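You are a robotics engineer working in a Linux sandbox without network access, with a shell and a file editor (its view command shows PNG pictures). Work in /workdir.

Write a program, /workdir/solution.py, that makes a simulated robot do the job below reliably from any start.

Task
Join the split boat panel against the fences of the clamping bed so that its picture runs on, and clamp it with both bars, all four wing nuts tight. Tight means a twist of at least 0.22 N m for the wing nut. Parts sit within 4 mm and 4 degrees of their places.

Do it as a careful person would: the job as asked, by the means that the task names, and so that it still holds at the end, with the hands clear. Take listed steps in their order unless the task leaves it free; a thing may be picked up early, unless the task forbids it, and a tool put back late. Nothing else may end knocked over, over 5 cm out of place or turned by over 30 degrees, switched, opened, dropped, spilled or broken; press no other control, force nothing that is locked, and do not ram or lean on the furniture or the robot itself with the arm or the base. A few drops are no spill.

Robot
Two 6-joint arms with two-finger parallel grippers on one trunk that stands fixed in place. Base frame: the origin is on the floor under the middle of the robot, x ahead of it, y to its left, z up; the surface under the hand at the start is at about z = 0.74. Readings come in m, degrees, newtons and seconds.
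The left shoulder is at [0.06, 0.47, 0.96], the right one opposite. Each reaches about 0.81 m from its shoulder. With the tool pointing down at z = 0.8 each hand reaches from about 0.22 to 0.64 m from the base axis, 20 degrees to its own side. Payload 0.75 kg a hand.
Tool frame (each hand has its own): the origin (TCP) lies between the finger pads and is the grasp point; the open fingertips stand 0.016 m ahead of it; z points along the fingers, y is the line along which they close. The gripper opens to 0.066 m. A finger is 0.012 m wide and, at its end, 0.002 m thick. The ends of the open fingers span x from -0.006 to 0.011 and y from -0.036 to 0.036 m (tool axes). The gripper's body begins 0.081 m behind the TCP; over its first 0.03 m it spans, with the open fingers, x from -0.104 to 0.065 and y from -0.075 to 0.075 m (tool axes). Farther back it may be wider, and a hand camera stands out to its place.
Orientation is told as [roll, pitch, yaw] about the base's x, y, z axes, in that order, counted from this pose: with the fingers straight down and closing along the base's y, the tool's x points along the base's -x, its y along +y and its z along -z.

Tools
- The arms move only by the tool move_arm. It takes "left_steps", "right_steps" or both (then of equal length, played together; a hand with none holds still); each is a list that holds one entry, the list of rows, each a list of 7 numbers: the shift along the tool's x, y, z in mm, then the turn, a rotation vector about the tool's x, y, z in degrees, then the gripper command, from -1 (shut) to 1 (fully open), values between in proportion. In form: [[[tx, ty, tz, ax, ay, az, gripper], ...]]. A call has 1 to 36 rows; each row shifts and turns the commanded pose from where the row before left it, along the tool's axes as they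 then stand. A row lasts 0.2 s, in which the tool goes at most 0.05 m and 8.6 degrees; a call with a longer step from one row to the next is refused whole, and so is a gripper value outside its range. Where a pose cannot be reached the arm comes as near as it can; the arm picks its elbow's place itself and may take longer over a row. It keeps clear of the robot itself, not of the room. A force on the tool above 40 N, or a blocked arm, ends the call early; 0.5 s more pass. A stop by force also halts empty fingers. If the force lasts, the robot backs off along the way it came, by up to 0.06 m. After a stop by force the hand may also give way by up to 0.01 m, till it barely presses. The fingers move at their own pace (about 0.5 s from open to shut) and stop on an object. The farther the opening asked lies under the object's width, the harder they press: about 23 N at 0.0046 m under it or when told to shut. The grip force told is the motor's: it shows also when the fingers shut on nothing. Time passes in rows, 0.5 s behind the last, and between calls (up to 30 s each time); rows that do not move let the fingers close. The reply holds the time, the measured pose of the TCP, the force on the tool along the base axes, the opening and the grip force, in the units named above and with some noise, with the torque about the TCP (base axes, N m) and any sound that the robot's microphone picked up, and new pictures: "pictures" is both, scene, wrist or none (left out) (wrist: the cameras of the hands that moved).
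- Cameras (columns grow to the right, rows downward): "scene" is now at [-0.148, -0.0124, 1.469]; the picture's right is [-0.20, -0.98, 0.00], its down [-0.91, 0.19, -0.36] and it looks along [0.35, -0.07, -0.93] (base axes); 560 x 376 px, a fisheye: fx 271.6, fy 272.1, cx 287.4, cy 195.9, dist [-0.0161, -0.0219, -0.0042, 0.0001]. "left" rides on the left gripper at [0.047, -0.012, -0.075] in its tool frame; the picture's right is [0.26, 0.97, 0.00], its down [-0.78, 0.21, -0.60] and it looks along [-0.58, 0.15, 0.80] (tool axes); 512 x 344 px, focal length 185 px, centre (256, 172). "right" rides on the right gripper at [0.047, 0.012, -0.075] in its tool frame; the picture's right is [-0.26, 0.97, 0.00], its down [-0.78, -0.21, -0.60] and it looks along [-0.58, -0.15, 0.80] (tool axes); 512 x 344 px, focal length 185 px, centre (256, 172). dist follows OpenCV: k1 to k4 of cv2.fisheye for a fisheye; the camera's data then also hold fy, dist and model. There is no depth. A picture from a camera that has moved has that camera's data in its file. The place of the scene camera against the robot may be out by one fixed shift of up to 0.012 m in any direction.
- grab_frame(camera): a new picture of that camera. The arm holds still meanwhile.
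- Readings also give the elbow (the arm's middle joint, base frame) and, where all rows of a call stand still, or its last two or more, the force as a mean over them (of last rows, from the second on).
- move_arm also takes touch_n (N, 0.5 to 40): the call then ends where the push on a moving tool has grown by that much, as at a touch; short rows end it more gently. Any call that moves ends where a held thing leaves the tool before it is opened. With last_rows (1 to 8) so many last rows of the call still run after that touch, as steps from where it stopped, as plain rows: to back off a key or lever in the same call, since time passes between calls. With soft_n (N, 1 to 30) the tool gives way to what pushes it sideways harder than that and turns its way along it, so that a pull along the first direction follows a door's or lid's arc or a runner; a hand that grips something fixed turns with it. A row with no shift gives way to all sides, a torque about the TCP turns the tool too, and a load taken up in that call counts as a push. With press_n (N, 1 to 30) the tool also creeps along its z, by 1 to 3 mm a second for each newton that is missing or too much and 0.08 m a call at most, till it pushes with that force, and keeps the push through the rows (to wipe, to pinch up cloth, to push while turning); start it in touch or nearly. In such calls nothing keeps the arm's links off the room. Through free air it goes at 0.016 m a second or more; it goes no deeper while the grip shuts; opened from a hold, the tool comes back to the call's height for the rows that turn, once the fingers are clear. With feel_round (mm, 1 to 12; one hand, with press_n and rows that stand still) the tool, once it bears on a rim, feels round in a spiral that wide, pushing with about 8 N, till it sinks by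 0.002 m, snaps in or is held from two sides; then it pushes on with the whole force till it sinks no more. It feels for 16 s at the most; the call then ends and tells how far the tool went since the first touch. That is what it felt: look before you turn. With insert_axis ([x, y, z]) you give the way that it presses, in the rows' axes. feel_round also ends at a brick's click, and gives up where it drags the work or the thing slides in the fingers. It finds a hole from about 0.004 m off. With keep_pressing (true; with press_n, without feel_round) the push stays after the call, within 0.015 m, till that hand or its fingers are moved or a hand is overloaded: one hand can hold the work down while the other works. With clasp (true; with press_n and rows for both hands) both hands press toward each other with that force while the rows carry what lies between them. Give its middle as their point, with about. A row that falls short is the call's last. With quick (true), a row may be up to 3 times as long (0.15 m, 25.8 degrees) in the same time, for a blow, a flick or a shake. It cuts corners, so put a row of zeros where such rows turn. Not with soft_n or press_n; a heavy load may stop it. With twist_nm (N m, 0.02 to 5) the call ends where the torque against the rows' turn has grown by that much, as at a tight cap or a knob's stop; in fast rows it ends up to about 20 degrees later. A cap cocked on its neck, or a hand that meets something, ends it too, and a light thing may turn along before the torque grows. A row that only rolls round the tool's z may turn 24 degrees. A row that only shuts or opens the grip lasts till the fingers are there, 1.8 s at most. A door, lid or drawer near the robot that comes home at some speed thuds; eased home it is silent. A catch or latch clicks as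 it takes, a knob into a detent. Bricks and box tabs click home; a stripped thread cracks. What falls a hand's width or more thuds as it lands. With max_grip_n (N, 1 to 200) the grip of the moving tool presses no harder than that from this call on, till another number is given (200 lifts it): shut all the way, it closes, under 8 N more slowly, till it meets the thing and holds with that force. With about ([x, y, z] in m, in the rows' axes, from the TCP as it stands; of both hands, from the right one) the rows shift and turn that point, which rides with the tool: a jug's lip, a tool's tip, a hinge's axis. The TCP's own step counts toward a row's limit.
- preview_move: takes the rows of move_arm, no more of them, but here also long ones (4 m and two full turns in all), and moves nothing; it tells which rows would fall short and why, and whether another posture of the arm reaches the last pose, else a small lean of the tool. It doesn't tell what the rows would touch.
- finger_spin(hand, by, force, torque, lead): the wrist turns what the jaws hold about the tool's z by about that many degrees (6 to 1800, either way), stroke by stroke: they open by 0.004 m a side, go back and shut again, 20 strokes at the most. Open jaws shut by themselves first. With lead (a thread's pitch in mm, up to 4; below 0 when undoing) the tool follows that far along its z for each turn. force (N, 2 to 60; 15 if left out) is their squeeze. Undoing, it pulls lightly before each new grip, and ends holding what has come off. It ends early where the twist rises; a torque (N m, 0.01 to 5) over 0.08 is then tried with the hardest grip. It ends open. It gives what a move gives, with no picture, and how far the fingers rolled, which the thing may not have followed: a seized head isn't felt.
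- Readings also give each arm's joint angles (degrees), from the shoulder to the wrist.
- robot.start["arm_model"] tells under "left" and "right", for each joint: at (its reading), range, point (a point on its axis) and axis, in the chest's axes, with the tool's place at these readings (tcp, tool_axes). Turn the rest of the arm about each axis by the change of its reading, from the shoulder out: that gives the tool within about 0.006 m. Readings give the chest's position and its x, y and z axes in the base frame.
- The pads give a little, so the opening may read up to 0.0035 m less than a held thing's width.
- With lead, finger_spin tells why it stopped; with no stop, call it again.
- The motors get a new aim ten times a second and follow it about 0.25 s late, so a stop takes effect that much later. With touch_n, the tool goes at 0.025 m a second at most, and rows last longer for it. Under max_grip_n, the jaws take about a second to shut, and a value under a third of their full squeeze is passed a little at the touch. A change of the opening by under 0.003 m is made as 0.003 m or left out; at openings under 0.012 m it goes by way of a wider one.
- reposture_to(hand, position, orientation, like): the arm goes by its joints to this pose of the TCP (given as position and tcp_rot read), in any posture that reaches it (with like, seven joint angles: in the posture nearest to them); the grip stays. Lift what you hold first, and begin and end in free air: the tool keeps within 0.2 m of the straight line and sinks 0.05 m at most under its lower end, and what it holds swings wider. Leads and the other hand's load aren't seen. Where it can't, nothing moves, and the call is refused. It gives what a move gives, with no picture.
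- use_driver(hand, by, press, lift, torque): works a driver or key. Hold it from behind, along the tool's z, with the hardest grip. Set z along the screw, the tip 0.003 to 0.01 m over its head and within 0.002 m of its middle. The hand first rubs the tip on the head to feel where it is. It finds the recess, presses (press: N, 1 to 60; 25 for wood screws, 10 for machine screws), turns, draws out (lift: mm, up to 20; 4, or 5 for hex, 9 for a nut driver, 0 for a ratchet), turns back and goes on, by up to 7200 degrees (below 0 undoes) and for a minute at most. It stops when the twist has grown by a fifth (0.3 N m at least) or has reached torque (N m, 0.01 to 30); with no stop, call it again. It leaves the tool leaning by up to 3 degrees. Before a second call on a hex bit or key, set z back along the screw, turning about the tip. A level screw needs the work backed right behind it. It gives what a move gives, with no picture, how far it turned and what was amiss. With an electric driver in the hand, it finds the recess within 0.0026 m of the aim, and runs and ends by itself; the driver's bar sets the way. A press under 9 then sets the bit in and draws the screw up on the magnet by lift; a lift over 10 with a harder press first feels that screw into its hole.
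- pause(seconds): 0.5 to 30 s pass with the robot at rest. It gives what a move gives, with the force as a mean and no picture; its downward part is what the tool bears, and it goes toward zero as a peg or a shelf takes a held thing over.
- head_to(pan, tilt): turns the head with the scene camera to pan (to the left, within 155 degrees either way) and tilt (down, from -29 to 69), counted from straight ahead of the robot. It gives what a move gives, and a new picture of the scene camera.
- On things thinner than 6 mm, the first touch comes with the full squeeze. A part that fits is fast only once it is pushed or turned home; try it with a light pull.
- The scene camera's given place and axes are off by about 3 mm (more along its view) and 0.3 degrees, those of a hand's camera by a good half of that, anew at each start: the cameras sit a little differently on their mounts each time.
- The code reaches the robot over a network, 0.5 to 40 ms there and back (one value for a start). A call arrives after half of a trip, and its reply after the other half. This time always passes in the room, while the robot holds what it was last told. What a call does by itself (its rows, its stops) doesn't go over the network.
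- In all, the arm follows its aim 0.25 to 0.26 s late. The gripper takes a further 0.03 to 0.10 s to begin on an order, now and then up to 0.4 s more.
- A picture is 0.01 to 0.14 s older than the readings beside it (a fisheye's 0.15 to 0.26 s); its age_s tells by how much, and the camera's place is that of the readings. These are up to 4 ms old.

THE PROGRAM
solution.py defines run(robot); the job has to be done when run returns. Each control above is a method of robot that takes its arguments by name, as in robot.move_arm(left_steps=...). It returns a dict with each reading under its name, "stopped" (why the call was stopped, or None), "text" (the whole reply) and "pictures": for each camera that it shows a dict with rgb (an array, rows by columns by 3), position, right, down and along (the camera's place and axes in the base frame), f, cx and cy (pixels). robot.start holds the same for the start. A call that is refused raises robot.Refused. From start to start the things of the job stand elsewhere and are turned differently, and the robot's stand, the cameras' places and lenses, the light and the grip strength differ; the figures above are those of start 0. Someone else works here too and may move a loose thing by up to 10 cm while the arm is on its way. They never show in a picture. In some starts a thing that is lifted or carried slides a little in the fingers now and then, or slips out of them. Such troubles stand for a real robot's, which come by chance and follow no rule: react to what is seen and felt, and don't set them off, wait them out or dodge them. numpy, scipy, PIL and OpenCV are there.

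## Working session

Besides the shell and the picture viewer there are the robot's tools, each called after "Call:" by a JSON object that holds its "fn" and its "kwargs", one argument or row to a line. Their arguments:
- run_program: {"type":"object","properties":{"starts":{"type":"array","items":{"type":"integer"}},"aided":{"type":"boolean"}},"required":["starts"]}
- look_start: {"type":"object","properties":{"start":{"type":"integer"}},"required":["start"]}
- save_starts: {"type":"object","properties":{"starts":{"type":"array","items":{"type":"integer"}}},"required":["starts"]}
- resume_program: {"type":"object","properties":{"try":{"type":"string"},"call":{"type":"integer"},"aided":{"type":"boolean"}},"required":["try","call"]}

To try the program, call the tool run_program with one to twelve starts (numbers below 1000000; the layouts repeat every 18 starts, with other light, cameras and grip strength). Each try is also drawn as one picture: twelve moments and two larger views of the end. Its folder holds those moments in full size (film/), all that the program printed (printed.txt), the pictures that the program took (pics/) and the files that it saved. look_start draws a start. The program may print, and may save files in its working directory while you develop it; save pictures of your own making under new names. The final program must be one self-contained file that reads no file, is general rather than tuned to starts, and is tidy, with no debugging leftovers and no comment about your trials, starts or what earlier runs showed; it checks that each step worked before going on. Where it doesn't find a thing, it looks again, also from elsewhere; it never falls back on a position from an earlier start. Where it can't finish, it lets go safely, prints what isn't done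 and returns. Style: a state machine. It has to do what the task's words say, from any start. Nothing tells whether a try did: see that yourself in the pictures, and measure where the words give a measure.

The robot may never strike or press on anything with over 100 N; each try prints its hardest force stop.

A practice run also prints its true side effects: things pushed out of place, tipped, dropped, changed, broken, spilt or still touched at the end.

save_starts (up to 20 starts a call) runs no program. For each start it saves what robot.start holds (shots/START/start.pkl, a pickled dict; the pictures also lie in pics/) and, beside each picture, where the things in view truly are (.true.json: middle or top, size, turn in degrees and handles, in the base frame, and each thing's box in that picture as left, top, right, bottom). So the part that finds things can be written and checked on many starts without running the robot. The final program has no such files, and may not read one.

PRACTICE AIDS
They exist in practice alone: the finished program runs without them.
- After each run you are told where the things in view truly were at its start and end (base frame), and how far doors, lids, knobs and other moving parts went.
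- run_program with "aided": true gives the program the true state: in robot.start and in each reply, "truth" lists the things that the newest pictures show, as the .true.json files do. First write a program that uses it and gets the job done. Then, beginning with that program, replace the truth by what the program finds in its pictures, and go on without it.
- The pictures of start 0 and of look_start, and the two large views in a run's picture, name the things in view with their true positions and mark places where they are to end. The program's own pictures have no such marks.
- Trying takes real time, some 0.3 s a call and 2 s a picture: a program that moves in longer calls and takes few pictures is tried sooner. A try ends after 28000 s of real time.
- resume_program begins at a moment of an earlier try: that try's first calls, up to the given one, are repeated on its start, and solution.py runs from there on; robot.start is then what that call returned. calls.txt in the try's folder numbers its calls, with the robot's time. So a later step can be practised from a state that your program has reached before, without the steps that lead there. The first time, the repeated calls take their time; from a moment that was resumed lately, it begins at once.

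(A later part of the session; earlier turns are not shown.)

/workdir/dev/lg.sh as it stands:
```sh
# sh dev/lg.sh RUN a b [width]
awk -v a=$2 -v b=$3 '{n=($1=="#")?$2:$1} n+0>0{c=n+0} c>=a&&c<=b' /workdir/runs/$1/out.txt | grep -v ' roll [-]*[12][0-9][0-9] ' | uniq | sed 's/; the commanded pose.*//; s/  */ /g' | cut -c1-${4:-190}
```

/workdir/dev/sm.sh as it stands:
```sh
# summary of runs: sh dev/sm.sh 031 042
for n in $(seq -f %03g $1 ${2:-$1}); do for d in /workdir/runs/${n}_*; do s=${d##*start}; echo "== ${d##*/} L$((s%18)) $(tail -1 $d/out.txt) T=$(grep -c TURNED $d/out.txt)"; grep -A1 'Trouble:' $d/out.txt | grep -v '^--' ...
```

Call:
{"fn": "run_program", "kwargs": {
  "starts": [82,85,88,89,80,81,76,86,84,87],
  "aided": true
}}

```text
start 82: the program ran to its end; ended at 1431 s after 825 calls; force stops 0; side effects: none; picture: runs/041_start82/film.png
truly, at the start (base frame, m): sun piece middle [0.528, -0.333, 0.762], turned -90.0 degrees; red sail piece middle [0.528, 0.166, 0.762], turned -90.0 degrees; white sail piece middle [0.506, -0.26, 0.762], turned -91.0 degrees; sprig piece middle [0.528, 0.252, 0.762], turned -90.0 degrees; clamping bar middle [0.331, 0.156, 0.759], turned -97.0 degrees; clamping bar middle [0.368, -0.205, 0.762], turned -90.0 degrees; wing nut middle [0.595, 0.34, 0.761], turned 75.0 degrees; wing nut middle [0.641, -0.395, 0.761], turned 174.0 degrees; wing nut middle [0.428, 0.314, 0.761], turned -15.0 degrees; wing nut middle [0.48, -0.412, 0.761], turned 3.0 degrees; clamp work board middle [0.493, -0.045, 0.749], turned -90.0 degrees; clamping bed middle [0.523, -0.045, 0.786], turned -90.0 degrees; blue work t-shirt middle [0.532, 0.502, 0.784], its own corners (two of the hem, then the upper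 outer ends) [[0.626, 0.51, 0.744], [0.522, 0.483, 0.742], [0.613, 0.631, 0.752], [0.601, 0.443, 0.741]], the middle of its top edge [0.422, 0.534, 0.744], 12% lying open; clamp leaflet middle [0.783, 0.0, 0.873], turned -97.0 degrees
truly, at the end (base frame, m): sun piece middle [0.516, 0.021, 0.782], turned -90.0 degrees; red sail piece middle [0.516, -0.016, 0.782], turned -90.0 degrees; white sail piece middle [0.516, -0.059, 0.782], turned -90.0 degrees; sprig piece middle [0.516, -0.099, 0.782], turned -90.0 degrees; clamping bar middle [0.462, -0.039, 0.802], turned 90.0 degrees; clamping bar middle [0.572, -0.04, 0.802], turned 89.0 degrees; wing nut middle [0.572, 0.076, 0.824], turned 165.0 degrees; wing nut middle [0.462, 0.077, 0.824], turned 164.0 degrees; wing nut middle [0.46, -0.153, 0.824], turned -144.0 degrees; blue work t-shirt middle [0.532, 0.502, 0.784], its own corners (two of the hem, then the upper outer ends) [[0.626, 0.51, 0.744], [0.522, 0.483, 0.742], [0.613, 0.631, 0.752], [0.601, 0.443, 0.741]], the middle of its top edge [0.422, 0.534, 0.744], 12% lying open

start 85: the program ran to its end; ended at 1586 s after 953 calls; force stops 0; side effects: none; picture: runs/041_start85/film.png
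truly, at the start (base frame, m): sun piece middle [0.528, -0.433, 0.762], turned -90.0 degrees; red sail piece middle [0.493, 0.075, 0.762], turned 82.0 degrees; white sail piece middle [0.528, -0.35, 0.762], turned -90.0 degrees; sprig piece middle [0.528, 0.152, 0.762], turned -90.0 degrees; clamping bar middle [0.368, 0.015, 0.762], turned -90.0 degrees; clamping bar middle [0.368, -0.305, 0.762], turned -90.0 degrees; wing nut middle [0.616, 0.225, 0.761], turned -106.0 degrees; wing nut middle [0.499, 0.219, 0.761], turned -108.0 degrees; wing nut middle [0.445, -0.558, 0.749], turned -85.0 degrees; clamp work board middle [0.494, -0.145, 0.749], turned -90.0 degrees; clamping bed middle [0.523, -0.145, 0.786], turned -90.0 degrees; blue work t-shirt middle [0.532, 0.403, 0.784], its own corners (two of the hem, then the upper outer ends) [[0.626, 0.411, 0.744], [0.521, 0.384, 0.742], [0.613, 0.531, 0.752], [0.601, 0.343, 0.741]], the middle of its top edge [0.422, 0.434, 0.744], 12% lying open
truly, at the end (base frame, m): sun piece middle [0.519, -0.086, 0.782], turned -92.0 degrees; red sail piece middle [0.518, -0.123, 0.782], turned -92.0 degrees; white sail piece middle [0.517, -0.166, 0.782], turned -92.0 degrees; sprig piece middle [0.516, -0.205, 0.782], turned -92.0 degrees; clamping bar middle [0.573, -0.149, 0.802], turned -92.0 degrees; clamping bar middle [0.463, -0.144, 0.802], turned -91.0 degrees; wing nut middle [0.466, -0.03, 0.824], turned 74.0 degrees; wing nut middle [0.569, -0.263, 0.824], turned -135.0 degrees; wing nut middle [0.576, -0.033, 0.824], turned -106.0 degrees; wing nut middle [0.459, -0.26, 0.824], turned -135.0 degrees; blue work t-shirt middle [0.532, 0.403, 0.784], its own corners (two of the hem, then the upper outer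 ends) [[0.626, 0.411, 0.744], [0.521, 0.384, 0.742], [0.613, 0.531, 0.752], [0.601, 0.343, 0.741]], the middle of its top edge [0.422, 0.434, 0.744], 12% lying open; folded work t-shirt middle [0.512, 0.746, 0.769], turned -89.0 degrees; folded work t-shirt middle [0.529, 0.751, 0.749], turned -91.0 degrees; clamp work board middle [0.487, -0.147, 0.749], turned -92.0 degrees; clamping bed middle [0.518, -0.147, 0.786], turned -92.0 degrees

start 88: the program ran to its end; ended at 1726 s after 1020 calls; force stops 0; side effects: none; picture: runs/041_start88/film.png
truly, at the start (base frame, m): sun piece middle [0.58, -0.4, 0.762], turned 90.0 degrees; red sail piece middle [0.528, 0.116, 0.762], turned -90.0 degrees; white sail piece middle [0.517, -0.331, 0.762], turned -85.0 degrees; sprig piece middle [0.528, 0.202, 0.762], turned -90.0 degrees; clamping bar middle [0.368, 0.065, 0.762], turned -90.0 degrees; clamping bar middle [0.317, -0.235, 0.753], turned 89.0 degrees; wing nut middle [0.546, 0.329, 0.749], turned -35.0 degrees; wing nut middle [0.487, 0.278, 0.761], turned -157.0 degrees; wing nut middle [0.41, -0.445, 0.761], turned 54.0 degrees; clamp work board middle [0.494, -0.095, 0.749], turned -90.0 degrees; clamping bed middle [0.523, -0.095, 0.786], turned -90.0 degrees
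truly, at the end (base frame, m): sun piece middle [0.52, -0.035, 0.782], turned -90.0 degrees; red sail piece middle [0.521, -0.072, 0.782], turned -90.0 degrees; white sail piece middle [0.521, -0.115, 0.782], turned -90.0 degrees; sprig piece middle [0.521, -0.154, 0.782], turned -90.0 degrees; clamping bar middle [0.467, -0.094, 0.802], turned -90.0 degrees; clamping bar middle [0.577, -0.095, 0.802], turned -90.0 degrees; wing nut middle [0.465, 0.02, 0.824], turned -45.0 degrees; wing nut middle [0.466, -0.21, 0.824], turned -121.0 degrees; wing nut middle [0.575, 0.021, 0.824], turned 136.0 degrees; wing nut middle [0.576, -0.209, 0.824], turned 24.0 degrees; blue work t-shirt middle [0.532, 0.453, 0.784], its own corners (two of the hem, then the upper outer ends) [[0.626, 0.461, 0.744], [0.521, 0.434, 0.742], [0.613, 0.581, 0.752], [0.601, 0.393, 0.741]], the middle of its top edge [0.422, 0.484, 0.744], 12% lying open; folded work t-shirt middle [0.512, 0.796, 0.769], turned -89.0 degrees

start 89: the program ran to its end; ended at 1546 s after 929 calls; force stops 0; side effects: none; picture: runs/041_start89/film.png
truly, at the start (base frame, m): sun piece middle [0.528, -0.434, 0.762], turned -90.0 degrees; red sail piece middle [0.541, 0.066, 0.762], turned 83.0 degrees; white sail piece middle [0.528, -0.35, 0.762], turned -90.0 degrees; sprig piece middle [0.528, 0.152, 0.762], turned -90.0 degrees; clamping bar middle [0.327, 0.041, 0.758], turned 98.0 degrees; clamping bar middle [0.368, -0.305, 0.762], turned -90.0 degrees; wing nut middle [0.616, 0.271, 0.748], turned 147.0 degrees; wing nut middle [0.623, -0.536, 0.761], turned 100.0 degrees; wing nut middle [0.407, 0.23, 0.761], turned 55.0 degrees; wing nut middle [0.488, -0.493, 0.761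], turned -104.0 degrees; clamping bed middle [0.523, -0.145, 0.786], turned -90.0 degrees; clamp work board middle [0.493, -0.145, 0.749], turned -90.0 degrees; blue work t-shirt middle [0.532, 0.402, 0.784], its own corners (two of the hem, then the upper outer ends) [[0.626, 0.41, 0.744], [0.522, 0.383, 0.742], [0.613, 0.531, 0.752], [0.601, 0.343, 0.741]], the middle of its top edge [0.422, 0.434, 0.744], 12% lying open
truly, at the end (base frame, m): sun piece middle [0.522, -0.087, 0.782], turned -93.0 degrees; red sail piece middle [0.52, -0.124, 0.782], turned -93.0 degrees; white sail piece middle [0.518, -0.167, 0.782], turned -93.0 degrees; sprig piece middle [0.516, -0.206, 0.782], turned -93.0 degrees; clamping bar middle [0.464, -0.144, 0.802], turned 87.0 degrees; clamping bar middle [0.574, -0.151, 0.802], turned 86.0 degrees; wing nut middle [0.58, -0.036, 0.824], turned -103.0 degrees; wing nut middle [0.568, -0.265, 0.824], turned 24.0 degrees; wing nut middle [0.47, -0.03, 0.824], turned 73.0 degrees; wing nut middle [0.458, -0.259, 0.824], turned -138.0 degrees; blue work t-shirt middle [0.532, 0.402, 0.784], its own corners (two of the hem, then the upper outer ends) [[0.626, 0.41, 0.744], [0.522, 0.383, 0.742], [0.613, 0.531, 0.752], [0.601, 0.343, 0.741]], the middle of its top edge [0.422, 0.434, 0.744], 12% lying open; folded work t-shirt middle [0.513, 0.746, 0.769], turned -89.0 degrees; folded work t-shirt middle [0.53, 0.751, 0.749], turned -91.0 degrees; clamp work board middle [0.488, -0.146, 0.749], turned -93.0 degrees; clamping bed middle [0.519, -0.148, 0.786], turned -93.0 degrees

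start 80: the program ran to its end; ended at 1476 s after 852 calls; force stops 2, the hardest at 40 N; side effects: none; picture: runs/041_start80/film.png
truly, at the start (base frame, m): sun piece middle [0.632, -0.458, 0.758], turned 97.0 degrees; red sail piece middle [0.528, 0.166, 0.762], turned -90.0 degrees; white sail piece middle [0.528, -0.25, 0.762], turned -90.0 degrees; sprig piece middle [0.528, 0.252, 0.762], turned -90.0 degrees; clamping bar middle [0.354, 0.09, 0.762], turned -80.0 degrees; clamping bar middle [0.346, -0.248, 0.762], turned 95.0 degrees; wing nut middle [0.604, 0.317, 0.761], turned 150.0 degrees; wing nut middle [0.593, -0.386, 0.761], turned -178.0 degrees; wing nut middle [0.505, 0.323, 0.761], turned 167.0 degrees; wing nut middle [0.406, -0.361, 0.761], turned 30.0 degrees; clamp work board middle [0.493, -0.045, 0.749], turned -90.0 degrees; clamping bed middle [0.523, -0.045, 0.786], turned -90.0 degrees
truly, at the end (base frame, m): sun piece middle [0.523, 0.016, 0.782], turned -91.0 degrees; red sail piece middle [0.522, -0.021, 0.782], turned -92.0 degrees; white sail piece middle [0.521, -0.065, 0.782], turned -91.0 degrees; sprig piece middle [0.52, -0.104, 0.782], turned -91.0 degrees; clamping bar middle [0.576, -0.045, 0.802], turned -91.0 degrees; clamping bar middle [0.466, -0.042, 0.802], turned -91.0 degrees; wing nut middle [0.579, 0.071, 0.824], turned 164.0 degrees; wing nut middle [0.575, -0.159, 0.824], turned 64.0 degrees; wing nut middle [0.469, 0.073, 0.824], turned 29.0 degrees; wing nut middle [0.465, -0.157, 0.824], turned -145.0 degrees; blue work t-shirt middle [0.532, 0.502, 0.783], its own corners (two of the hem, then the upper outer ends) [[0.626, 0.51, 0.744], [0.522, 0.483, 0.742],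 [0.613, 0.631, 0.752], [0.601, 0.443, 0.741]], the middle of its top edge [0.422, 0.534, 0.744], 12% lying open

start 81: the program ran to its end; ended at 1649 s after 971 calls; force stops 0; side effects: none; picture: runs/041_start81/film.png
truly, at the start (base frame, m): sun piece middle [0.628, -0.384, 0.762], turned -90.0 degrees; red sail piece middle [0.628, 0.116, 0.762], turned -90.0 degrees; white sail piece middle [0.628, -0.3, 0.762], turned -90.0 degrees; sprig piece middle [0.688, 0.23, 0.762], turned -84.0 degrees; clamping bar middle [0.458, 0.042, 0.762], turned 78.0 degrees; clamping bar middle [0.468, -0.255, 0.762], turned -90.0 degrees; wing nut middle [0.619, -0.452, 0.761], turned 36.0 degrees; wing nut middle [0.488, -0.459, 0.761], turned -105.0 degrees; clamp work board middle [0.593, -0.095, 0.749], turned -90.0 degrees; folded work t-shirt middle [0.613, 0.796, 0.769], turned -89.0 degrees; clamping bed middle [0.623, -0.095, 0.786], turned -90.0 degrees; folded work t-shirt middle [0.63, 0.801, 0.749], turned -91.0 degrees
truly, at the end (base frame, m): sun piece middle [0.619, -0.035, 0.782], turned -89.0 degrees; red sail piece middle [0.619, -0.072, 0.782], turned -89.0 degrees; white sail piece middle [0.62, -0.115, 0.782], turned -89.0 degrees; sprig piece middle [0.621, -0.155, 0.782], turned -89.0 degrees; clamping bar middle [0.675, -0.094, 0.802], turned 91.0 degrees; clamping bar middle [0.564, -0.095, 0.802], turned 91.0 degrees; wing nut middle [0.672, 0.021, 0.824], turned 165.0 degrees; wing nut middle [0.566, -0.211, 0.824], turned -128.0 degrees; wing nut middle [0.562, 0.019, 0.824], turned -73.0 degrees; blue work t-shirt middle [0.632, 0.452, 0.784], its own corners (two of the hem, then the upper outer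 ends) [[0.726, 0.46, 0.744], [0.622, 0.433, 0.742], [0.713, 0.581, 0.752], [0.701, 0.393, 0.741]], the middle of its top edge [0.522, 0.484, 0.744], 12% lying open

start 76: the program ran to its end; ended at 566 s after 282 calls; force stops 0; side effects: none; picture: runs/041_start76/film.png
truly, at the start (base frame, m): sun piece middle [0.407, -0.391, 0.762], turned -3.0 degrees; red sail piece middle [0.428, 0.166, 0.762], turned -90.0 degrees; white sail piece middle [0.428, -0.25, 0.762], turned -90.0 degrees; sprig piece middle [0.428, 0.252, 0.762], turned -90.0 degrees; clamping bar middle [0.238, 0.171, 0.761], turned 108.0 degrees; clamping bar middle [0.268, -0.205, 0.762], turned -90.0 degrees; wing nut middle [0.483, 0.321, 0.761], turned 44.0 degrees; wing nut middle [0.504, -0.391, 0.761], turned 51.0 degrees; wing nut middle [0.297, 0.364, 0.75], turned -39.0 degrees; wing nut middle [0.329, -0.463, 0.747], turned -20.0 degrees; clamping bed middle [0.423, -0.045, 0.786], turned -90.0 degrees; clamp work board middle [0.393, -0.045, 0.749], turned -90.0 degrees; clamp leaflet middle [0.686, 0.038, 0.873], turned -83.0 degrees
truly, at the end (base frame, m): sun piece middle [0.424, 0.017, 0.782], turned -90.0 degrees; red sail piece middle [0.424, -0.021, 0.782], turned -90.0 degrees; white sail piece middle [0.424, -0.064, 0.782], turned -90.0 degrees; sprig piece middle [0.424, -0.103, 0.782], turned -90.0 degrees; clamping bar middle [0.237, 0.171, 0.761], turned 108.0 degrees; clamping bar middle [0.369, -0.045, 0.802], turned -90.0 degrees; wing nut middle [0.483, 0.321, 0.761], turned 44.0 degrees; wing nut middle [0.504, -0.391, 0.761], turned 51.0 degrees; wing nut middle [0.297, 0.365, 0.75], turned -39.0 degrees; wing nut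 middle [0.329, -0.463, 0.747], turned -20.0 degrees; clamp work board middle [0.394, -0.045, 0.749], turned -90.0 degrees; clamping bed middle [0.424, -0.044, 0.786], turned -90.0 degrees; blue work t-shirt middle [0.432, 0.502, 0.784], its own corners (two of the hem, then the upper outer ends) [[0.526, 0.51, 0.744], [0.422, 0.483, 0.742], [0.513, 0.631, 0.752], [0.501, 0.443, 0.741]], the middle of its top edge [0.322, 0.534, 0.744], 12% lying open

start 86: the program ran to its end; ended at 1646 s after 946 calls; force stops 1, the hardest at 40 N; side effects: none; picture: runs/041_start86/film.png
truly, at the start (base frame, m): sun piece middle [0.528, -0.333, 0.762], turned -90.0 degrees; red sail piece middle [0.537, 0.146, 0.762], turned -91.0 degrees; white sail piece middle [0.528, -0.25, 0.762], turned -90.0 degrees; sprig piece middle [0.535, 0.222, 0.762], turned 93.0 degrees; clamping bar middle [0.314, 0.175, 0.753], turned 90.0 degrees; clamping bar middle [0.339, -0.253, 0.761], turned 76.0 degrees; wing nut middle [0.531, 0.338, 0.761], turned 101.0 degrees; wing nut middle [0.514, -0.437, 0.761], turned 21.0 degrees; wing nut middle [0.415, 0.347, 0.761], turned -48.0 degrees; wing nut middle [0.463, -0.41, 0.764], turned -90.0 degrees; blue work t-shirt middle [0.532, 0.502, 0.784], its own corners (two of the hem, then the upper outer ends) [[0.626, 0.51, 0.744], [0.522, 0.483, 0.742], [0.613, 0.631, 0.752], [0.601, 0.443, 0.741]], the middle of its top edge [0.422, 0.534, 0.744], 12% lying open; clamp work board middle [0.493, -0.045, 0.749], turned -90.0 degrees; clamping bed middle [0.523, -0.045, 0.786], turned -90.0 degrees
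truly, at the end (base frame, m): sun piece middle [0.517, 0.019, 0.782], turned -90.0 degrees; red sail piece middle [0.517, -0.018, 0.782], turned -90.0 degrees; white sail piece middle [0.517, -0.062, 0.782], turned -90.0 degrees; sprig piece middle [0.517, -0.101, 0.782], turned -90.0 degrees; clamping bar middle [0.572, -0.042, 0.802], turned 91.0 degrees; clamping bar middle [0.461, -0.042, 0.802], turned -90.0 degrees; wing nut middle [0.572, 0.073, 0.824], turned -17.0 degrees; wing nut middle [0.572, -0.157, 0.824], turned 65.0 degrees; wing nut middle [0.462, 0.073, 0.824], turned 149.0 degrees; wing nut middle [0.462, -0.157, 0.824], turned -107.0 degrees; blue work t-shirt middle [0.532, 0.502, 0.784], its own corners (two of the hem, then the upper outer ends) [[0.626, 0.51, 0.744], [0.522, 0.483, 0.742], [0.613, 0.631, 0.752], [0.601, 0.443, 0.741]], the middle of its top edge [0.422, 0.534, 0.744], 12% lying open

start 84: the program ran to its end; ended at 1707 s after 1022 calls; force stops 1, the hardest at 40 N; side effects: none; picture: runs/041_start84/film.png
truly, at the start (base frame, m): sun piece middle [0.478, -0.383, 0.762], turned -90.0 degrees; red sail piece middle [0.478, 0.116, 0.762], turned -90.0 degrees; white sail piece middle [0.444, -0.309, 0.762], turned -99.0 degrees; sprig piece middle [0.583, 0.195, 0.762], turned 80.0 degrees; clamping bar middle [0.318, 0.065, 0.762], turned -90.0 degrees; clamping bar middle [0.267, -0.313, 0.753], turned -90.0 degrees; wing nut middle [0.589, 0.27, 0.761], turned 126.0 degrees; wing nut middle [0.431, 0.242, 0.761], turned 72.0 degrees; wing nut middle [0.451, -0.502, 0.75], turned 158.0 degrees; clamping bed middle [0.473, -0.095, 0.786], turned -90.0 degrees; clamp work board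 middle [0.444, -0.095, 0.749], turned -90.0 degrees; clamp leaflet middle [0.72, -0.13, 0.873], turned -92.0 degrees
truly, at the end (base frame, m): sun piece middle [0.481, -0.044, 0.782], turned -96.0 degrees; red sail piece middle [0.477, -0.081, 0.782], turned -96.0 degrees; white sail piece middle [0.472, -0.123, 0.782], turned -96.0 degrees; sprig piece middle [0.468, -0.162, 0.782], turned -96.0 degrees; clamping bar middle [0.529, -0.11, 0.802], turned -97.0 degrees; clamping bar middle [0.419, -0.099, 0.802], turned -96.0 degrees; wing nut middle [0.541, 0.005, 0.824], turned 157.0 degrees; wing nut middle [0.407, -0.212, 0.824], turned -136.0 degrees; wing nut middle [0.432, 0.017, 0.824], turned 100.0 degrees; wing nut middle [0.516, -0.224, 0.824], turned -158.0 degrees; clamping bed middle [0.474, -0.104, 0.786], turned -96.0 degrees; clamp work board middle [0.444, -0.101, 0.749], turned -96.0 degrees; blue work t-shirt middle [0.482, 0.453, 0.784], its own corners (two of the hem, then the upper outer ends) [[0.576, 0.461, 0.744], [0.471, 0.434, 0.742], [0.563, 0.581, 0.752], [0.551, 0.393, 0.741]], the middle of its top edge [0.372, 0.484, 0.744], 12% lying open; clamp leaflet middle [0.72, -0.13, 0.873], turned -92.0 degrees; folded work t-shirt middle [0.462, 0.796, 0.769], turned -89.0 degrees; folded work t-shirt middle [0.479, 0.801, 0.749], turned -91.0 degrees

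start 87: the program ran to its end; ended at 1636 s after 961 calls; force stops 0; side effects: none; picture: runs/041_start87/film.png
truly, at the start (base frame, m): sun piece middle [0.585, -0.505, 0.762], turned 4.0 degrees; red sail piece middle [0.478, 0.066, 0.762], turned -90.0 degrees; white sail piece middle [0.421, -0.395, 0.762], turned 23.0 degrees; sprig piece middle [0.576, 0.172, 0.762], turned -108.0 degrees; clamping bar middle [0.319, 0.087, 0.762], turned 91.0 degrees; clamping bar middle [0.318, -0.305, 0.762], turned -90.0 degrees; wing nut middle [0.475, 0.27, 0.75], turned -169.0 degrees; wing nut middle [0.532, -0.367, 0.761], turned 41.0 degrees; wing nut middle [0.401, 0.218, 0.761], turned -31.0 degrees; wing nut middle [0.412, -0.535, 0.761], turned -179.0 degrees; clamping bed middle [0.473, -0.145, 0.786], turned -90.0 degrees; clamp work board middle [0.443, -0.145, 0.749], turned -90.0 degrees; blue work t-shirt middle [0.482, 0.402, 0.784], its own corners (two of the hem, then the upper outer ends) [[0.576, 0.41, 0.744], [0.472, 0.383, 0.742], [0.563, 0.531, 0.752], [0.551, 0.343, 0.741]], the middle of its top edge [0.372, 0.434, 0.744], 12% lying open; clamp leaflet middle [0.742, -0.125, 0.873], turned -82.0 degrees
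truly, at the end (base frame, m): sun piece middle [0.468, -0.084, 0.782], turned -91.0 degrees; red sail piece middle [0.468, -0.121, 0.782], turned -91.0 degrees; white sail piece middle [0.467, -0.165, 0.782], turned -91.0 degrees; sprig piece middle [0.467, -0.204, 0.782], turned -91.0 degrees; clamping bar middle [0.523, -0.147, 0.802], turned -91.0 degrees; clamping bar middle [0.411, -0.145, 0.802], turned -91.0 degrees; wing nut middle [0.524, -0.031, 0.824], turned 51.0 degrees; wing nut middle [0.41, -0.259, 0.824], turned -143.0 degrees; wing nut middle [0.414, -0.029, 0.824], turned -105.0 degrees; wing nut middle [0.52, -0.261, 0.824], turned 21.0 degrees; blue work t-shirt middle [0.482, 0.402, 0.784], its own corners (two of the hem, then the upper outer ends) [[0.576, 0.41, 0.744], [0.472, 0.383, 0.742], [0.563, 0.531, 0.752], [0.551, 0.343, 0.741]], the middle of its top edge [0.372, 0.434, 0.744], 12% lying open; folded work t-shirt middle [0.463, 0.746, 0.769], turned -89.0 degrees; folded work t-shirt middle [0.48, 0.751, 0.749], turned -91.0 degrees; clamping bed middle [0.467, -0.145, 0.786], turned -91.0 degrees; clamp work board middle [0.436, -0.145, 0.749], turned -91.0 degrees
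```

```bash
cd /workdir; cp -r src src_bak5; sh dev/sm.sh 41
```

```text
== 041_start76 L4 real 1055 cpu 109 T=0
   227 426 Trouble: neither arm can bring the clamping bar to its place.
   234 439 Trouble: neither arm can bring the clamping bar to its place.
   242 462 Trouble: neither arm can bring the clamping bar to its place.
   250 483 Trouble: neither arm can bring the clamping bar to its place.
   258 505 Trouble: neither arm can bring the clamping bar to its place.
   266 526 Trouble: neither arm can bring the clamping bar to its place.
   274 546 Trouble: neither arm can bring the clamping bar to its place.
   282 566 Trouble: neither arm can bring the clamping bar to its place.
RuntimeError: dev cap
== 041_start80 L8 real 3217 cpu 165 T=10
The panel is joined and clamped.
 852  1476 END
== 041_start81 L9 real 3545 cpu 180 T=10
The panel is joined and clamped.
 971  1649 END
== 041_start82 L10 real 2989 cpu 143 T=10
The panel is joined and clamped.
 825  1431 END
== 041_start84 L12 real 3685 cpu 182 T=9
   999 1654 Trouble: a wing nut does not come tight.
   1004 1664 Trouble: the bed is not where it should be.
   1007 1673 Trouble: the bed is not where it should be.
   1010 1679 Trouble: the bed is not where it should be.
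   1013 1686 Trouble: the bed is not where it should be.
   1016 1693 Trouble: the bed is not where it should be.
   1019 1700 Trouble: the bed is not where it should be.
   1022 1707 Trouble: the bed is not where it should be.
RuntimeError: dev cap
== 041_start85 L13 real 3307 cpu 177 T=10
   91 184 Trouble: the red sail piece is not where it was.
The panel is joined and clamped.
 953  1586 END
== 041_start86 L14 real 3559 cpu 173 T=10
   163 308 Trouble: the sprig piece is not where it was.
   426 750 Trouble: the left arm was stopped: stopped in row 9 (left hand): the held thing left the tool; the commanded pose is now the measured one.
The panel is joined and clamped.
 946  1646 END
== 041_start87 L15 real 3514 cpu 179 T=10
   290 519 Trouble: the left arm cannot go that way.
   923 1586 Trouble: the fingers have closed on the wings of a nut.
The panel is joined and clamped.
 961  1636 END
== 041_start88 L16 real 3670 cpu 247 T=10
   73 160 Trouble: no clear way for the right arm.
   92 213 Trouble: the right arm was stopped: stopped in row 3 (right hand): the held thing left the tool; the commanded pose is now the measured one.
   170 341 Trouble: the white sail piece is not where it was.
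   256 496 Trouble: the clamping bar is not where it was.
The panel is joined and clamped.
1020  1726 END
== 041_start89 L17 real 3283 cpu 170 T=10
   165 298 Trouble: the left arm was stopped: stopped in row 3 (left hand): the held thing left the tool; the commanded pose is now the measured one.
   609 1051 Trouble: the right arm was stopped: stopped in row 3 (right hand): the held thing left the tool; the commanded pose is now the measured on
The panel is joined and clamped.
 929  1546 END
```

```bash
cd /workdir; grep -n "bench moved\|TURNED\|wings\|hauled" runs/041_start84/out.txt | cut -d: -f2- | sed 's/  */ /g' | cut -c1-210; sh dev/lg.sh 041_start84 925 1005 150 | tail -62
```

```text
 368 649 wings (-54.8,115.5,68.1|46.5/0.3) s0.92 lean 0 left TRUE (59,-381,9|-128/90) (-55,116,79|47/0) (-22,-407,-2|159/87)
 408 716 TURNED (-55, 115) 9
 453 796 wings (-55.1,-114.8,67.7|-179.2/0.3) s0.81 lean 0 right TRUE (-55,-114,79|-179/0) (-54,116,74|-108/0)
 503 889 TURNED (-55, -115) 11
 506 897 wings (-55.1,115.2,63.1|72.9/0.2) s0.78 lean 1 left TRUE (-55,-115,72|-130/0) (-55,115,74|-108/0)
 526 935 TURNED (-55, 115) 11
 529 943 wings (-54.0,-115.3,65.2|49.7/1.2) s0.90 lean 1 right TRUE (-55,-115,72|-130/0) (-55,115,72|106/0)
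 537 956 TURNED (-55, -115) 11
 540 963 wings (-54.8,114.3,64.4|106.0/0.1) s0.80 lean 1 left TRUE (-56,-114,72|-131/0) (-54,116,72|106/0)
 554 982 TURNED (-55, 115) 11
 566 1000 hauled right [-1.89 0.29 -1.29] lean 0
 566 1000 bench moved (-50.3,-0.7,-1.4|-1.1/0.2) s0.84 n162 now [422.8 -94.76] [0.473, -0.095, 0.786]
 571 1005 bench moved (0.7,0.6,-0.1|-0.5/0.1) s0.66 n278 now [423.53 -94.12] [0.423, -0.095, 0.786]
 620 1086 wings (55.7,115.9,64.1|105.5/0.9) s0.94 lean 7 left TRUE (58,114,79|104/0) (-58,-114,72|-132/0) (-52,116,72|105/0)
 666 1160 TURNED (55, 115) 9
 732 1264 wings (55.6,-114.8,67.3|-179.2/0.5) s0.83 lean 0 right TRUE (57,114,74|75/0) (-58,-114,72|-131/0) (-53,116,72|105/0) (52,-116,79|180/0)
 782 1358 TURNED (55, -115) 11
 785 1366 wings (55.3,114.5,65.9|75.5/1.4) s0.94 lean 6 left TRUE (58,113,74|75/0) (-57,-114,72|-131/0) (-52,116,72|105/0) (53,-117,72|-153/0)
 841 1445 TURNED (55, 115) 12
 844 1454 wings (55.4,-115.1,61.4|28.0/0.6) s0.81 lean 1 right TRUE (58,113,72|162/0) (-58,-114,72|-131/0) (-52,116,72|105/0) (52,-117,72|-153/0)
 852 1467 TURNED (55, -115) 11
 855 1473 wings (55.6,114.2,64.8|162.8/0.8) s0.90 lean 6 left TRUE (59,113,72|161/0) (-58,-113,72|-131/0) (-51,117,72|105/0) (52,-116,72|-153/0)
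 958 1582 roll 4 -> 96.2 lead 0.7 tw 0.08 [ 54.85 117.52 69.53] w 27.3
 # 959 None ['stops so far: 1, the hardest at 40 N']
 959 1583 roll 4 -> 100.2 lead 0.7 tw 0.10 [ 55.35 118.15 69.43] w 27.5
 # 960 None ['stops so far: 1, the hardest at 40 N']
 960 1584 roll 4 -> 104.3 lead 0.6 tw 0.03 [ 55.93 118.65 71.13] w 27.0
 # 961 None ['stops so far: 1, the hardest at 40 N']
 961 1585 roll 4 -> 108.4 lead 0.5 tw 0.07 [ 56.53 119.18 71.03] w 27.3
 # 962 None ['stops so far: 1, the hardest at 40 N']
 962 1586 roll 4 -> 112.6 lead 0.3 tw 0.03 [ 55.19 117.89 70.93] w 26.7
 # 963 None ['stops so far: 1, the hardest at 40 N']
 963 1587 roll 4 -> 116.2 lead 0.7 tw 0.05 [ 55.11 117.79 70.93] w 26.5
 # 964 None ['stops so far: 1, the hardest at 40 N']
 964 1588 roll 4 -> 120.2 lead 0.7 tw 0.03 [ 55.34 117.93 70.93] w 26.5
 # 965 None ['stops so far: 1, the hardest at 40 N']
 965 1588 roll 4 -> 124.3 lead 0.6 tw 0.05 [ 55.35 118.05 70.33] w 26.5
 # 966 None ['stops so far: 1, the hardest at 40 N']
 966 1589 roll 4 -> 128.5 lead 0.4 tw 0.02 [ 55.32 118.37 70.33] w 26.2
 # 967 None ['stops so far: 1, the hardest at 40 N']
 967 1590 roll 4 -> 132.4 lead 0.6 tw 0.05 [ 55.4 118.67 71.33] w 26.5
 # 968 None ['stops so far: 1, the hardest at 40 N']
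 968 1591 roll 4 -> 136.2 lead 0.7 tw 0.06 [ 56.51 119.07 69.93] w 25.9
 # 969 None ['stops so far: 1, the hardest at 40 N']
 969 1592 roll 4 -> 140.4 lead 0.6 tw 0.06 [ 56.19 119.39 69.93] w 26.2
 # 970 None ['stops so far: 1, the hardest at 40 N']
 # 971 None ['stops so far: 1, the hardest at 40 N']
 # 972 None ['stops so far: 1, the hardest at 40 N']
 # 973 None ['stops so far: 1, the hardest at 40 N']
 # 974 None ['stops so far: 1, the hardest at 40 N']
 # 975 None ['stops so far: 1, the hardest at 40 N']
 # 976 None ['stops so far: 1, the hardest at 40 N']
 # 977 None ['stops so far: 1, the hardest at 40 N']
 # 978 None ['stops so far: 1, the hardest at 40 N']
 # 979 None ['stops so far: 1, the hardest at 40 N']
 # 980 None ['stops so far: 1, the hardest at 40 N']
 # 981 None ['stops so far: 1, the hardest at 40 N']
 # 982 None ['stops so far: 1, the hardest at 40 N']
 # 983 None ['stops so far: 1, the hardest at 40 N']
 # 984 None ['stops so far: 1, the hardest at 40 N']
 # 985 None ['stops so far: 1, the hardest at 40 N']
 # 986 None ['stops so far: 1, the hardest at 40 N']
 # 987 None ['stops so far: 1, the hardest at 40 N']
 # 988 None ['stops so far: 1, the hardest at 40 N']
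 # 989 None ['stops so far: 1, the hardest at 40 N']
 # 990 None ['stops so far: 1, the hardest at 40 N']
 # 991 None ['stops so far: 1, the hardest at 40 N']
 # 992 None ['stops so far: 1, the hardest at 40 N']
 # 993 None ['stops so far: 1, the hardest at 40 N']
 # 994 None ['stops so far: 1, the hardest at 40 N']
 # 995 None ['stops so far: 1, the hardest at 40 N']
 # 996 None ['stops so far: 1, the hardest at 40 N']
 # 997 None ['stops so far: 1, the hardest at 40 N']
 # 998 None ['stops so far: 1, the hardest at 40 N']
 # 999 None ['stops so far: 1, the hardest at 40 N']
Trouble: a wing nut does not come tight.
 999 1654 recover s0.90 n117
 # 1000 None ['stops so far: 1, the hardest at 40 N']
 # 1001 None ['stops so far: 1, the hardest at 40 N']
 # 1002 None ['stops so far: 1, the hardest at 40 N']
 # 1003 None ['stops so far: 1, the hardest at 40 N']
Trouble: the bed is not where it should be.
1004 1664 recover s0.11 n40
 # 1005 None ['stops so far: 1, the hardest at 40 N']
```

```bash
cd /workdir; cat dev/lg.sh; sed -i "s/grep -v '^ *#'//" dev/lg.sh; grep -v '^ *#' runs/041_start84/out.txt | awk '$1>=783 && $1<=945' | sed 's/  */ /g' | cut -c1-110 | awk 'NR<200' | grep -v settle | head -150; grep -n "40 N" runs/041_start84/out.txt | head -2
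```

```text
# sh dev/lg.sh RUN a b [width]
awk -v a=$2 -v b=$3 '{n=($1=="#")?$2:$1} n+0>0{c=n+0} c>=a&&c<=b' /workdir/runs/$1/out.txt | grep -v ' roll [-]*[12][0-9][0-9] ' | uniq | sed 's/; the commanded pose.*//; s/  */ /g' | cut -c1-${4:-190}
 785 1366 register [-0.64 0.03 0.13 0.07 0.05 0.01] s0.61 n185
 785 1366 wings (55.3,114.5,65.9|75.5/1.4) s0.94 lean 6 left TRUE (58,113,74|75/0) (-57,-114,72|-131/0) (-52,1
 793 1376 roll 230 -> 110.0 lead 0.6 tw 0.05 [ 54.79 113.33 70.3 ] w 28.6
 794 1378 roll -222 -> -110.4 lead -1.0 tw -0.00 [ 55.17 113.96 69.1 ] w 55.6
 796 1389 roll 222 -> 110.1 lead 0.2 tw 0.13 [ 54.09 112.34 75.01] w 28.6
 797 1392 roll -222 -> -110.4 lead -1.2 tw 0.01 [ 55.66 113.32 72.5 ] w 55.6
 799 1402 roll 222 -> 87.7 lead -0.0 tw -0.02 [ 54.77 113.52 73.51] w 27.5
 800 1403 roll 4 -> 91.1 lead 0.6 tw -0.01 [ 54.46 113.29 73.51] w 27.5
 801 1404 roll 4 -> 94.4 lead 1.4 tw 0.24 [ 54.64 113.37 73.51] w 28.1
 802 1405 roll 4 -> 98.0 lead 1.7 tw 0.29 [ 54.65 113.57 73.41] w 28.4
 803 1406 roll 4 -> 101.9 lead 1.8 tw 0.27 [ 54.13 114.11 73.51] w 28.9
 804 1407 roll 4 -> 106.1 lead 1.6 tw 0.35 [ 54.11 114.28 73.51] w 28.9
 805 1408 roll 4 -> 110.2 lead 1.6 tw 0.32 [ 54.32 114.27 73.41] w 28.9
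 806 1409 roll 4 -> 114.0 lead 1.7 tw 0.34 [ 54.2 114.48 73.51] w 29.2
 807 1410 roll 4 -> 118.1 lead 1.7 tw 0.33 [ 54.41 114.57 73.41] w 29.2
 808 1411 roll 4 -> 121.9 lead 1.8 tw 0.35 [ 54.49 114.73 73.71] w 29.4
 809 1412 roll 4 -> 125.8 lead 1.9 tw 0.36 [ 54.56 114.82 73.71] w 29.4
 810 1413 roll 4 -> 130.1 lead 1.6 tw 0.36 [ 54.76 114.93 73.71] w 29.4
 811 1414 roll 4 -> 134.0 lead 1.8 tw 0.34 [ 54.74 115.14 73.91] w 29.4
 812 1414 roll 4 -> 137.9 lead 1.8 tw 0.36 [ 54.94 115.24 73.91] w 29.4
 813 1417 roll -222 -> -81.8 lead -0.5 tw -0.02 [ 55.23 112.75 76.61] w 56.4
 817 1422 roll 193 -> -38.1 lead -0.0 tw 0.00 [ 57.21 114.56 68.2 ] w 28.4
 821 1426 roll 4 -> -34.8 lead 0.9 tw 0.13 [ 54.29 113.42 69.91] w 29.4
 822 1426 roll 4 -> -31.0 lead 1.2 tw 0.32 [ 54.64 112.97 70.11] w 30.0
 823 1427 roll 4 -> -27.4 lead 1.5 tw 0.38 [ 54.54 113.06 70.11] w 30.2
 824 1428 roll 4 -> -23.3 lead 1.4 tw 0.35 [ 54.31 113.16 70.01] w 30.2
 825 1429 roll 4 -> -19.5 lead 1.7 tw 0.38 [ 54.2 113.27 70.01] w 30.5
 826 1430 roll 4 -> -15.4 lead 1.5 tw 0.36 [ 53.97 113.37 69.91] w 30.5
 827 1431 roll 4 -> -11.5 lead 1.6 tw 0.31 [ 53.65 113.57 70.81] w 30.5
 828 1432 roll 4 -> -7.6 lead 1.7 tw 0.41 [ 53.63 113.55 70.81] w 30.8
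 829 1433 roll 4 -> -3.8 lead 2.0 tw 0.42 [ 53.55 113.7 70.81] w 30.8
 830 1434 roll 4 -> 0.4 lead 1.7 tw 0.46 [ 53.43 113.79 70.81] w 30.8
 831 1435 roll 4 -> 4.4 lead 1.7 tw 0.45 [ 53.3 114. 70.91] w 30.8
 832 1436 roll 4 -> 8.2 lead 1.9 tw 0.49 [ 53.53 114.02 70.81] w 30.8
 833 1437 roll 4 -> 12.4 lead 1.7 tw 0.45 [ 53.64 114.09 70.51] w 31.1
 834 1438 roll 4 -> 16.2 lead 1.9 tw 0.39 [ 53.19 114.3 70.71] w 31.1
 835 1439 roll 4 -> 20.1 lead 2.0 tw 0.48 [ 53.73 114.11 70.61] w 31.3
 836 1440 roll 4 -> 24.2 lead 2.0 tw 0.49 [ 53.64 114. 70.51] w 31.3
 837 1440 roll 4 -> 28.2 lead 2.0 tw 0.50 [ 53.62 114.2 70.61] w 31.3
 838 1442 roll 4 -> 32.3 lead 1.8 tw 0.45 [ 53.63 114.3 70.61] w 31.6
 839 1443 roll 4 -> 34.0 lead 4.1 tw 1.13 [ 54.13 114.18 70.61] w 32.1
 840 1444 roll -42 -> -3.7 lead -0.2 tw -0.01 [ 54.47 114.23 71.51] w 28.4
 841 1445 TURNED (55, 115) 12
 844 1454 register [-0.3 0.41 0.39 0.06 0.17 0.14] s0.54 n306
 844 1454 wings (55.4,-115.1,61.4|28.0/0.6) s0.81 lean 1 right TRUE (58,113,72|162/0) (-58,-114,72|-131/0) (-5
 849 1464 roll 103 -> 63.4 lead 0.0 tw 0.14 [ 57.71 -115.18 71.3 ] w 30.2
 850 1465 roll 4 -> 65.2 lead 2.3 tw 0.69 [ 57.86 -115.21 71.28] w 30.8
 851 1466 roll -42 -> 26.6 lead -1.1 tw -0.01 [ 57.31 -115.39 71.3 ] w 28.6
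 852 1467 TURNED (55, -115) 11
 855 1473 register [-0.06 1.03 0.26 -0.01 0.14 0.09] s0.62 n223
 855 1473 wings (55.6,114.2,64.8|162.8/0.8) s0.90 lean 6 left TRUE (59,113,72|161/0) (-58,-113,72|-131/0) (-51
 862 1484 roll 138 -> 32.3 lead -0.0 tw 0.03 [ 52.54 114.39 68.33] w 30.0
 867 1490 roll 4 -> 34.9 lead 2.0 tw 0.43 [ 53.74 114.48 66.73] w 32.1
 868 1490 roll 4 -> 39.0 lead 1.9 tw 0.49 [ 54.39 115.07 66.43] w 32.7
 869 1491 roll 4 -> 43.1 lead 1.8 tw 0.44 [ 54.66 116.02 66.63] w 33.5
 870 1492 roll 4 -> 47.2 lead 1.7 tw 0.49 [ 55.3 117.05 66.63] w 34.0
 871 1493 roll 4 -> 50.9 lead 2.0 tw 0.47 [ 56. 118.11 66.13] w 34.3
 872 1494 roll 4 -> 55.6 lead 1.2 tw 0.33 [ 56.77 119.66 66.23] w 34.0
 873 1495 roll 4 -> 59.5 lead 1.3 tw 0.34 [ 57.55 120.8 66.33] w 33.8
 874 1496 roll 4 -> 64.3 lead 0.6 tw 0.10 [ 59.92 121.14 66.33] w 30.0
 875 1497 roll 4 -> 68.2 lead 0.7 tw 0.08 [ 63.43 120.11 70.92] w 27.3
 876 1498 roll 4 -> 72.3 lead 0.6 tw 0.15 [ 65.12 120.97 69.72] w 27.0
 877 1499 roll 4 -> 76.2 lead 0.7 tw 0.18 [ 66.21 122.09 69.62] w 27.3
 878 1500 roll 4 -> 80.1 lead 0.8 tw 0.13 [ 66.47 122.92 69.92] w 27.8
 879 1501 roll 4 -> 84.5 lead 0.4 tw 0.05 [ 66.78 122.66 73.62] w 27.3
 880 1502 roll 4 -> 88.3 lead 0.6 tw 0.14 [ 68.21 123.01 73.82] w 26.7
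 881 1502 roll 4 -> 92.0 lead 0.9 tw 0.15 [ 68.92 123.94 73.82] w 27.0
 882 1504 roll 4 -> 96.1 lead 0.8 tw 0.14 [ 69.95 124.74 73.82] w 27.0
 883 1504 roll 4 -> 100.2 lead 0.7 tw 0.16 [ 71.13 125.46 73.82] w 27.8
 884 1505 roll 4 -> 104.1 lead 0.8 tw 0.19 [ 71.95 126.22 73.92] w 27.8
 885 1506 roll 4 -> 108.2 lead 0.7 tw 0.20 [ 72.87 126.21 74.02] w 27.3
 886 1507 roll 4 -> 112.1 lead 0.8 tw 0.21 [ 73.81 126.71 73.72] w 27.5
 887 1508 roll 4 -> 116.3 lead 0.6 tw 0.10 [ 72.62 127.02 75.22] w 27.3
 888 1509 roll 4 -> 120.0 lead 0.9 tw 0.16 [ 73.13 127.26 75.42] w 27.3
 889 1510 roll 4 -> 124.4 lead 0.5 tw 0.15 [ 73.08 126.49 76.52] w 26.5
 890 1511 roll 4 -> 128.2 lead 0.7 tw 0.13 [ 73.93 126.95 76.62] w 27.0
 891 1512 roll 4 -> 132.3 lead 0.6 tw 0.04 [ 73.5 126.51 76.62] w 26.5
 892 1513 roll 4 -> 136.3 lead 0.6 tw 0.08 [ 73.18 126.69 76.12] w 26.7
 893 1514 roll 4 -> 140.4 lead 0.5 tw 0.14 [ 73.41 126.58 75.92] w 26.5
 894 1516 roll -222 -> -80.3 lead -0.9 tw -0.05 [ 58.59 112.16 78.82] w 55.6
 900 1526 roll 191 -> 110.7 lead 0.3 tw 0.01 [ 56.71 115.34 70.73] w 27.5
 901 1529 roll -222 -> -110.1 lead -0.9 tw 0.01 [ 49.4 108.24 71.83] w 54.5
 907 1535 roll 220 -> -90.7 lead -0.0 tw -0.06 [ 62.53 116.64 73.43] w 28.1
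 912 1539 roll 4 -> -87.6 lead 0.6 tw 0.19 [ 60.31 117.99 73.43] w 28.9
 913 1540 roll 4 -> -84.1 lead 1.0 tw 0.18 [ 60.92 118.85 73.53] w 29.4
 914 1541 roll 4 -> -80.1 lead 1.1 tw 0.23 [ 61.95 119.38 73.63] w 29.4
 915 1542 roll 4 -> -76.3 lead 1.2 tw 0.24 [ 62.78 119.71 73.83] w 30.0
 916 1543 roll 4 -> -72.2 lead 1.1 tw 0.26 [ 64.33 119.81 73.83] w 29.2
 917 1544 roll 4 -> -68.3 lead 1.2 tw 0.25 [ 65.24 120.23 73.73] w 30.0
 918 1545 roll 4 -> -64.2 lead 1.2 tw 0.33 [ 65.71 120.53 73.93] w 30.0
 919 1546 roll 4 -> -59.9 lead 0.9 tw 0.24 [ 63.41 120.52 74.23] w 28.4
 920 1547 roll 4 -> -56.3 lead 1.3 tw 0.19 [ 64.48 120.65 74.33] w 28.4
 921 1548 roll 4 -> -52.6 lead 1.6 tw 0.31 [ 64.78 120.53 74.43] w 28.6
 922 1549 roll 4 -> -47.4 lead 0.3 tw -0.02 [ 51.41 111.39 73.83] w 27.8
 923 1550 roll 4 -> -43.5 lead 0.4 tw 0.05 [ 50.88 111.6 71.73] w 27.8
 924 1550 roll 4 -> -39.6 lead 0.6 tw 0.03 [ 50.69 111.6 71.63] w 27.8
 925 1551 roll 4 -> -35.6 lead 0.5 tw 0.01 [ 50.48 111.62 71.63] w 27.8
 926 1552 roll 4 -> -31.5 lead 0.4 tw 0.02 [ 50.29 111.43 71.63] w 27.8
 927 1553 roll 4 -> -27.5 lead 0.4 tw 0.01 [ 49.68 110.87 71.73] w 27.8
 928 1554 roll 4 -> -23.5 lead 0.5 tw 0.03 [ 50.1 111.3 71.73] w 27.8
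 929 1555 roll 4 -> -19.7 lead 0.6 tw 0.07 [ 50.68 110.59 73.73] w 27.8
 930 1556 roll 4 -> -15.3 lead 0.2 tw 0.01 [ 49.82 110.34 74.73] w 27.8
 931 1557 roll 4 -> -11.4 lead 0.3 tw 0.07 [ 50.57 109.96 75.63] w 27.8
 932 1558 roll 4 -> -7.5 lead 0.5 tw 0.03 [ 50.58 110.16 74.33] w 27.8
 933 1559 roll 4 -> -3.1 lead -0.0 tw -0.00 [ 50.25 110.35 73.63] w 27.8
 934 1560 roll 4 -> 0.5 lead 0.5 tw 0.04 [ 50.25 110.78 73.63] w 27.8
 935 1561 roll 4 -> 4.4 lead 0.5 tw 0.04 [ 49.77 110.17 73.63] w 27.8
 936 1562 roll 4 -> 8.1 lead 0.8 tw 0.11 [ 49.59 109.45 73.83] w 27.8
 937 1562 roll 4 -> 12.6 lead 0.3 tw 0.04 [ 49.49 108.7 73.83] w 28.1
 938 1564 roll 4 -> 16.6 lead 0.3 tw 0.01 [ 49.11 108.28 73.13] w 28.1
 939 1564 roll 4 -> 20.7 lead 0.3 tw 0.02 [ 48.23 108.69 73.13] w 28.1
 940 1565 roll 4 -> 24.5 lead 0.4 tw 0.06 [ 48.03 108.48 73.33] w 28.1
 941 1566 roll 4 -> 28.3 lead 0.7 tw 0.04 [ 47.5 108.47 74.23] w 28.1
 942 1567 roll 4 -> 32.7 lead 0.3 tw 0.04 [ 47.19 108.46 71.93] w 28.1
 943 1568 roll 4 -> 36.7 lead 0.2 tw 0.02 [ 47. 108.24 71.93] w 28.1
 944 1569 roll 4 -> 40.6 lead 0.3 tw 0.02 [ 47. 108.15 71.93] w 28.1
 945 1570 roll 4 -> 44.4 lead 0.5 tw 0.07 [ 46.92 108.15 71.93] w 28.1
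393:   # 613 stopped in row 4 (left hand): the force on the tool passed its limit at 40 N (the readings are from after the stop); the commanded pose is now the measured one ['stops so far: 1, the hardest at 40 N', 'stopped in row 4 (left hand): the force on the tool passed its limit at 40 N (the readings are from after the stop); the commanded pose is now the measured one']
395:   # 614 None ['stops so far: 1, the hardest at 40 N']
```

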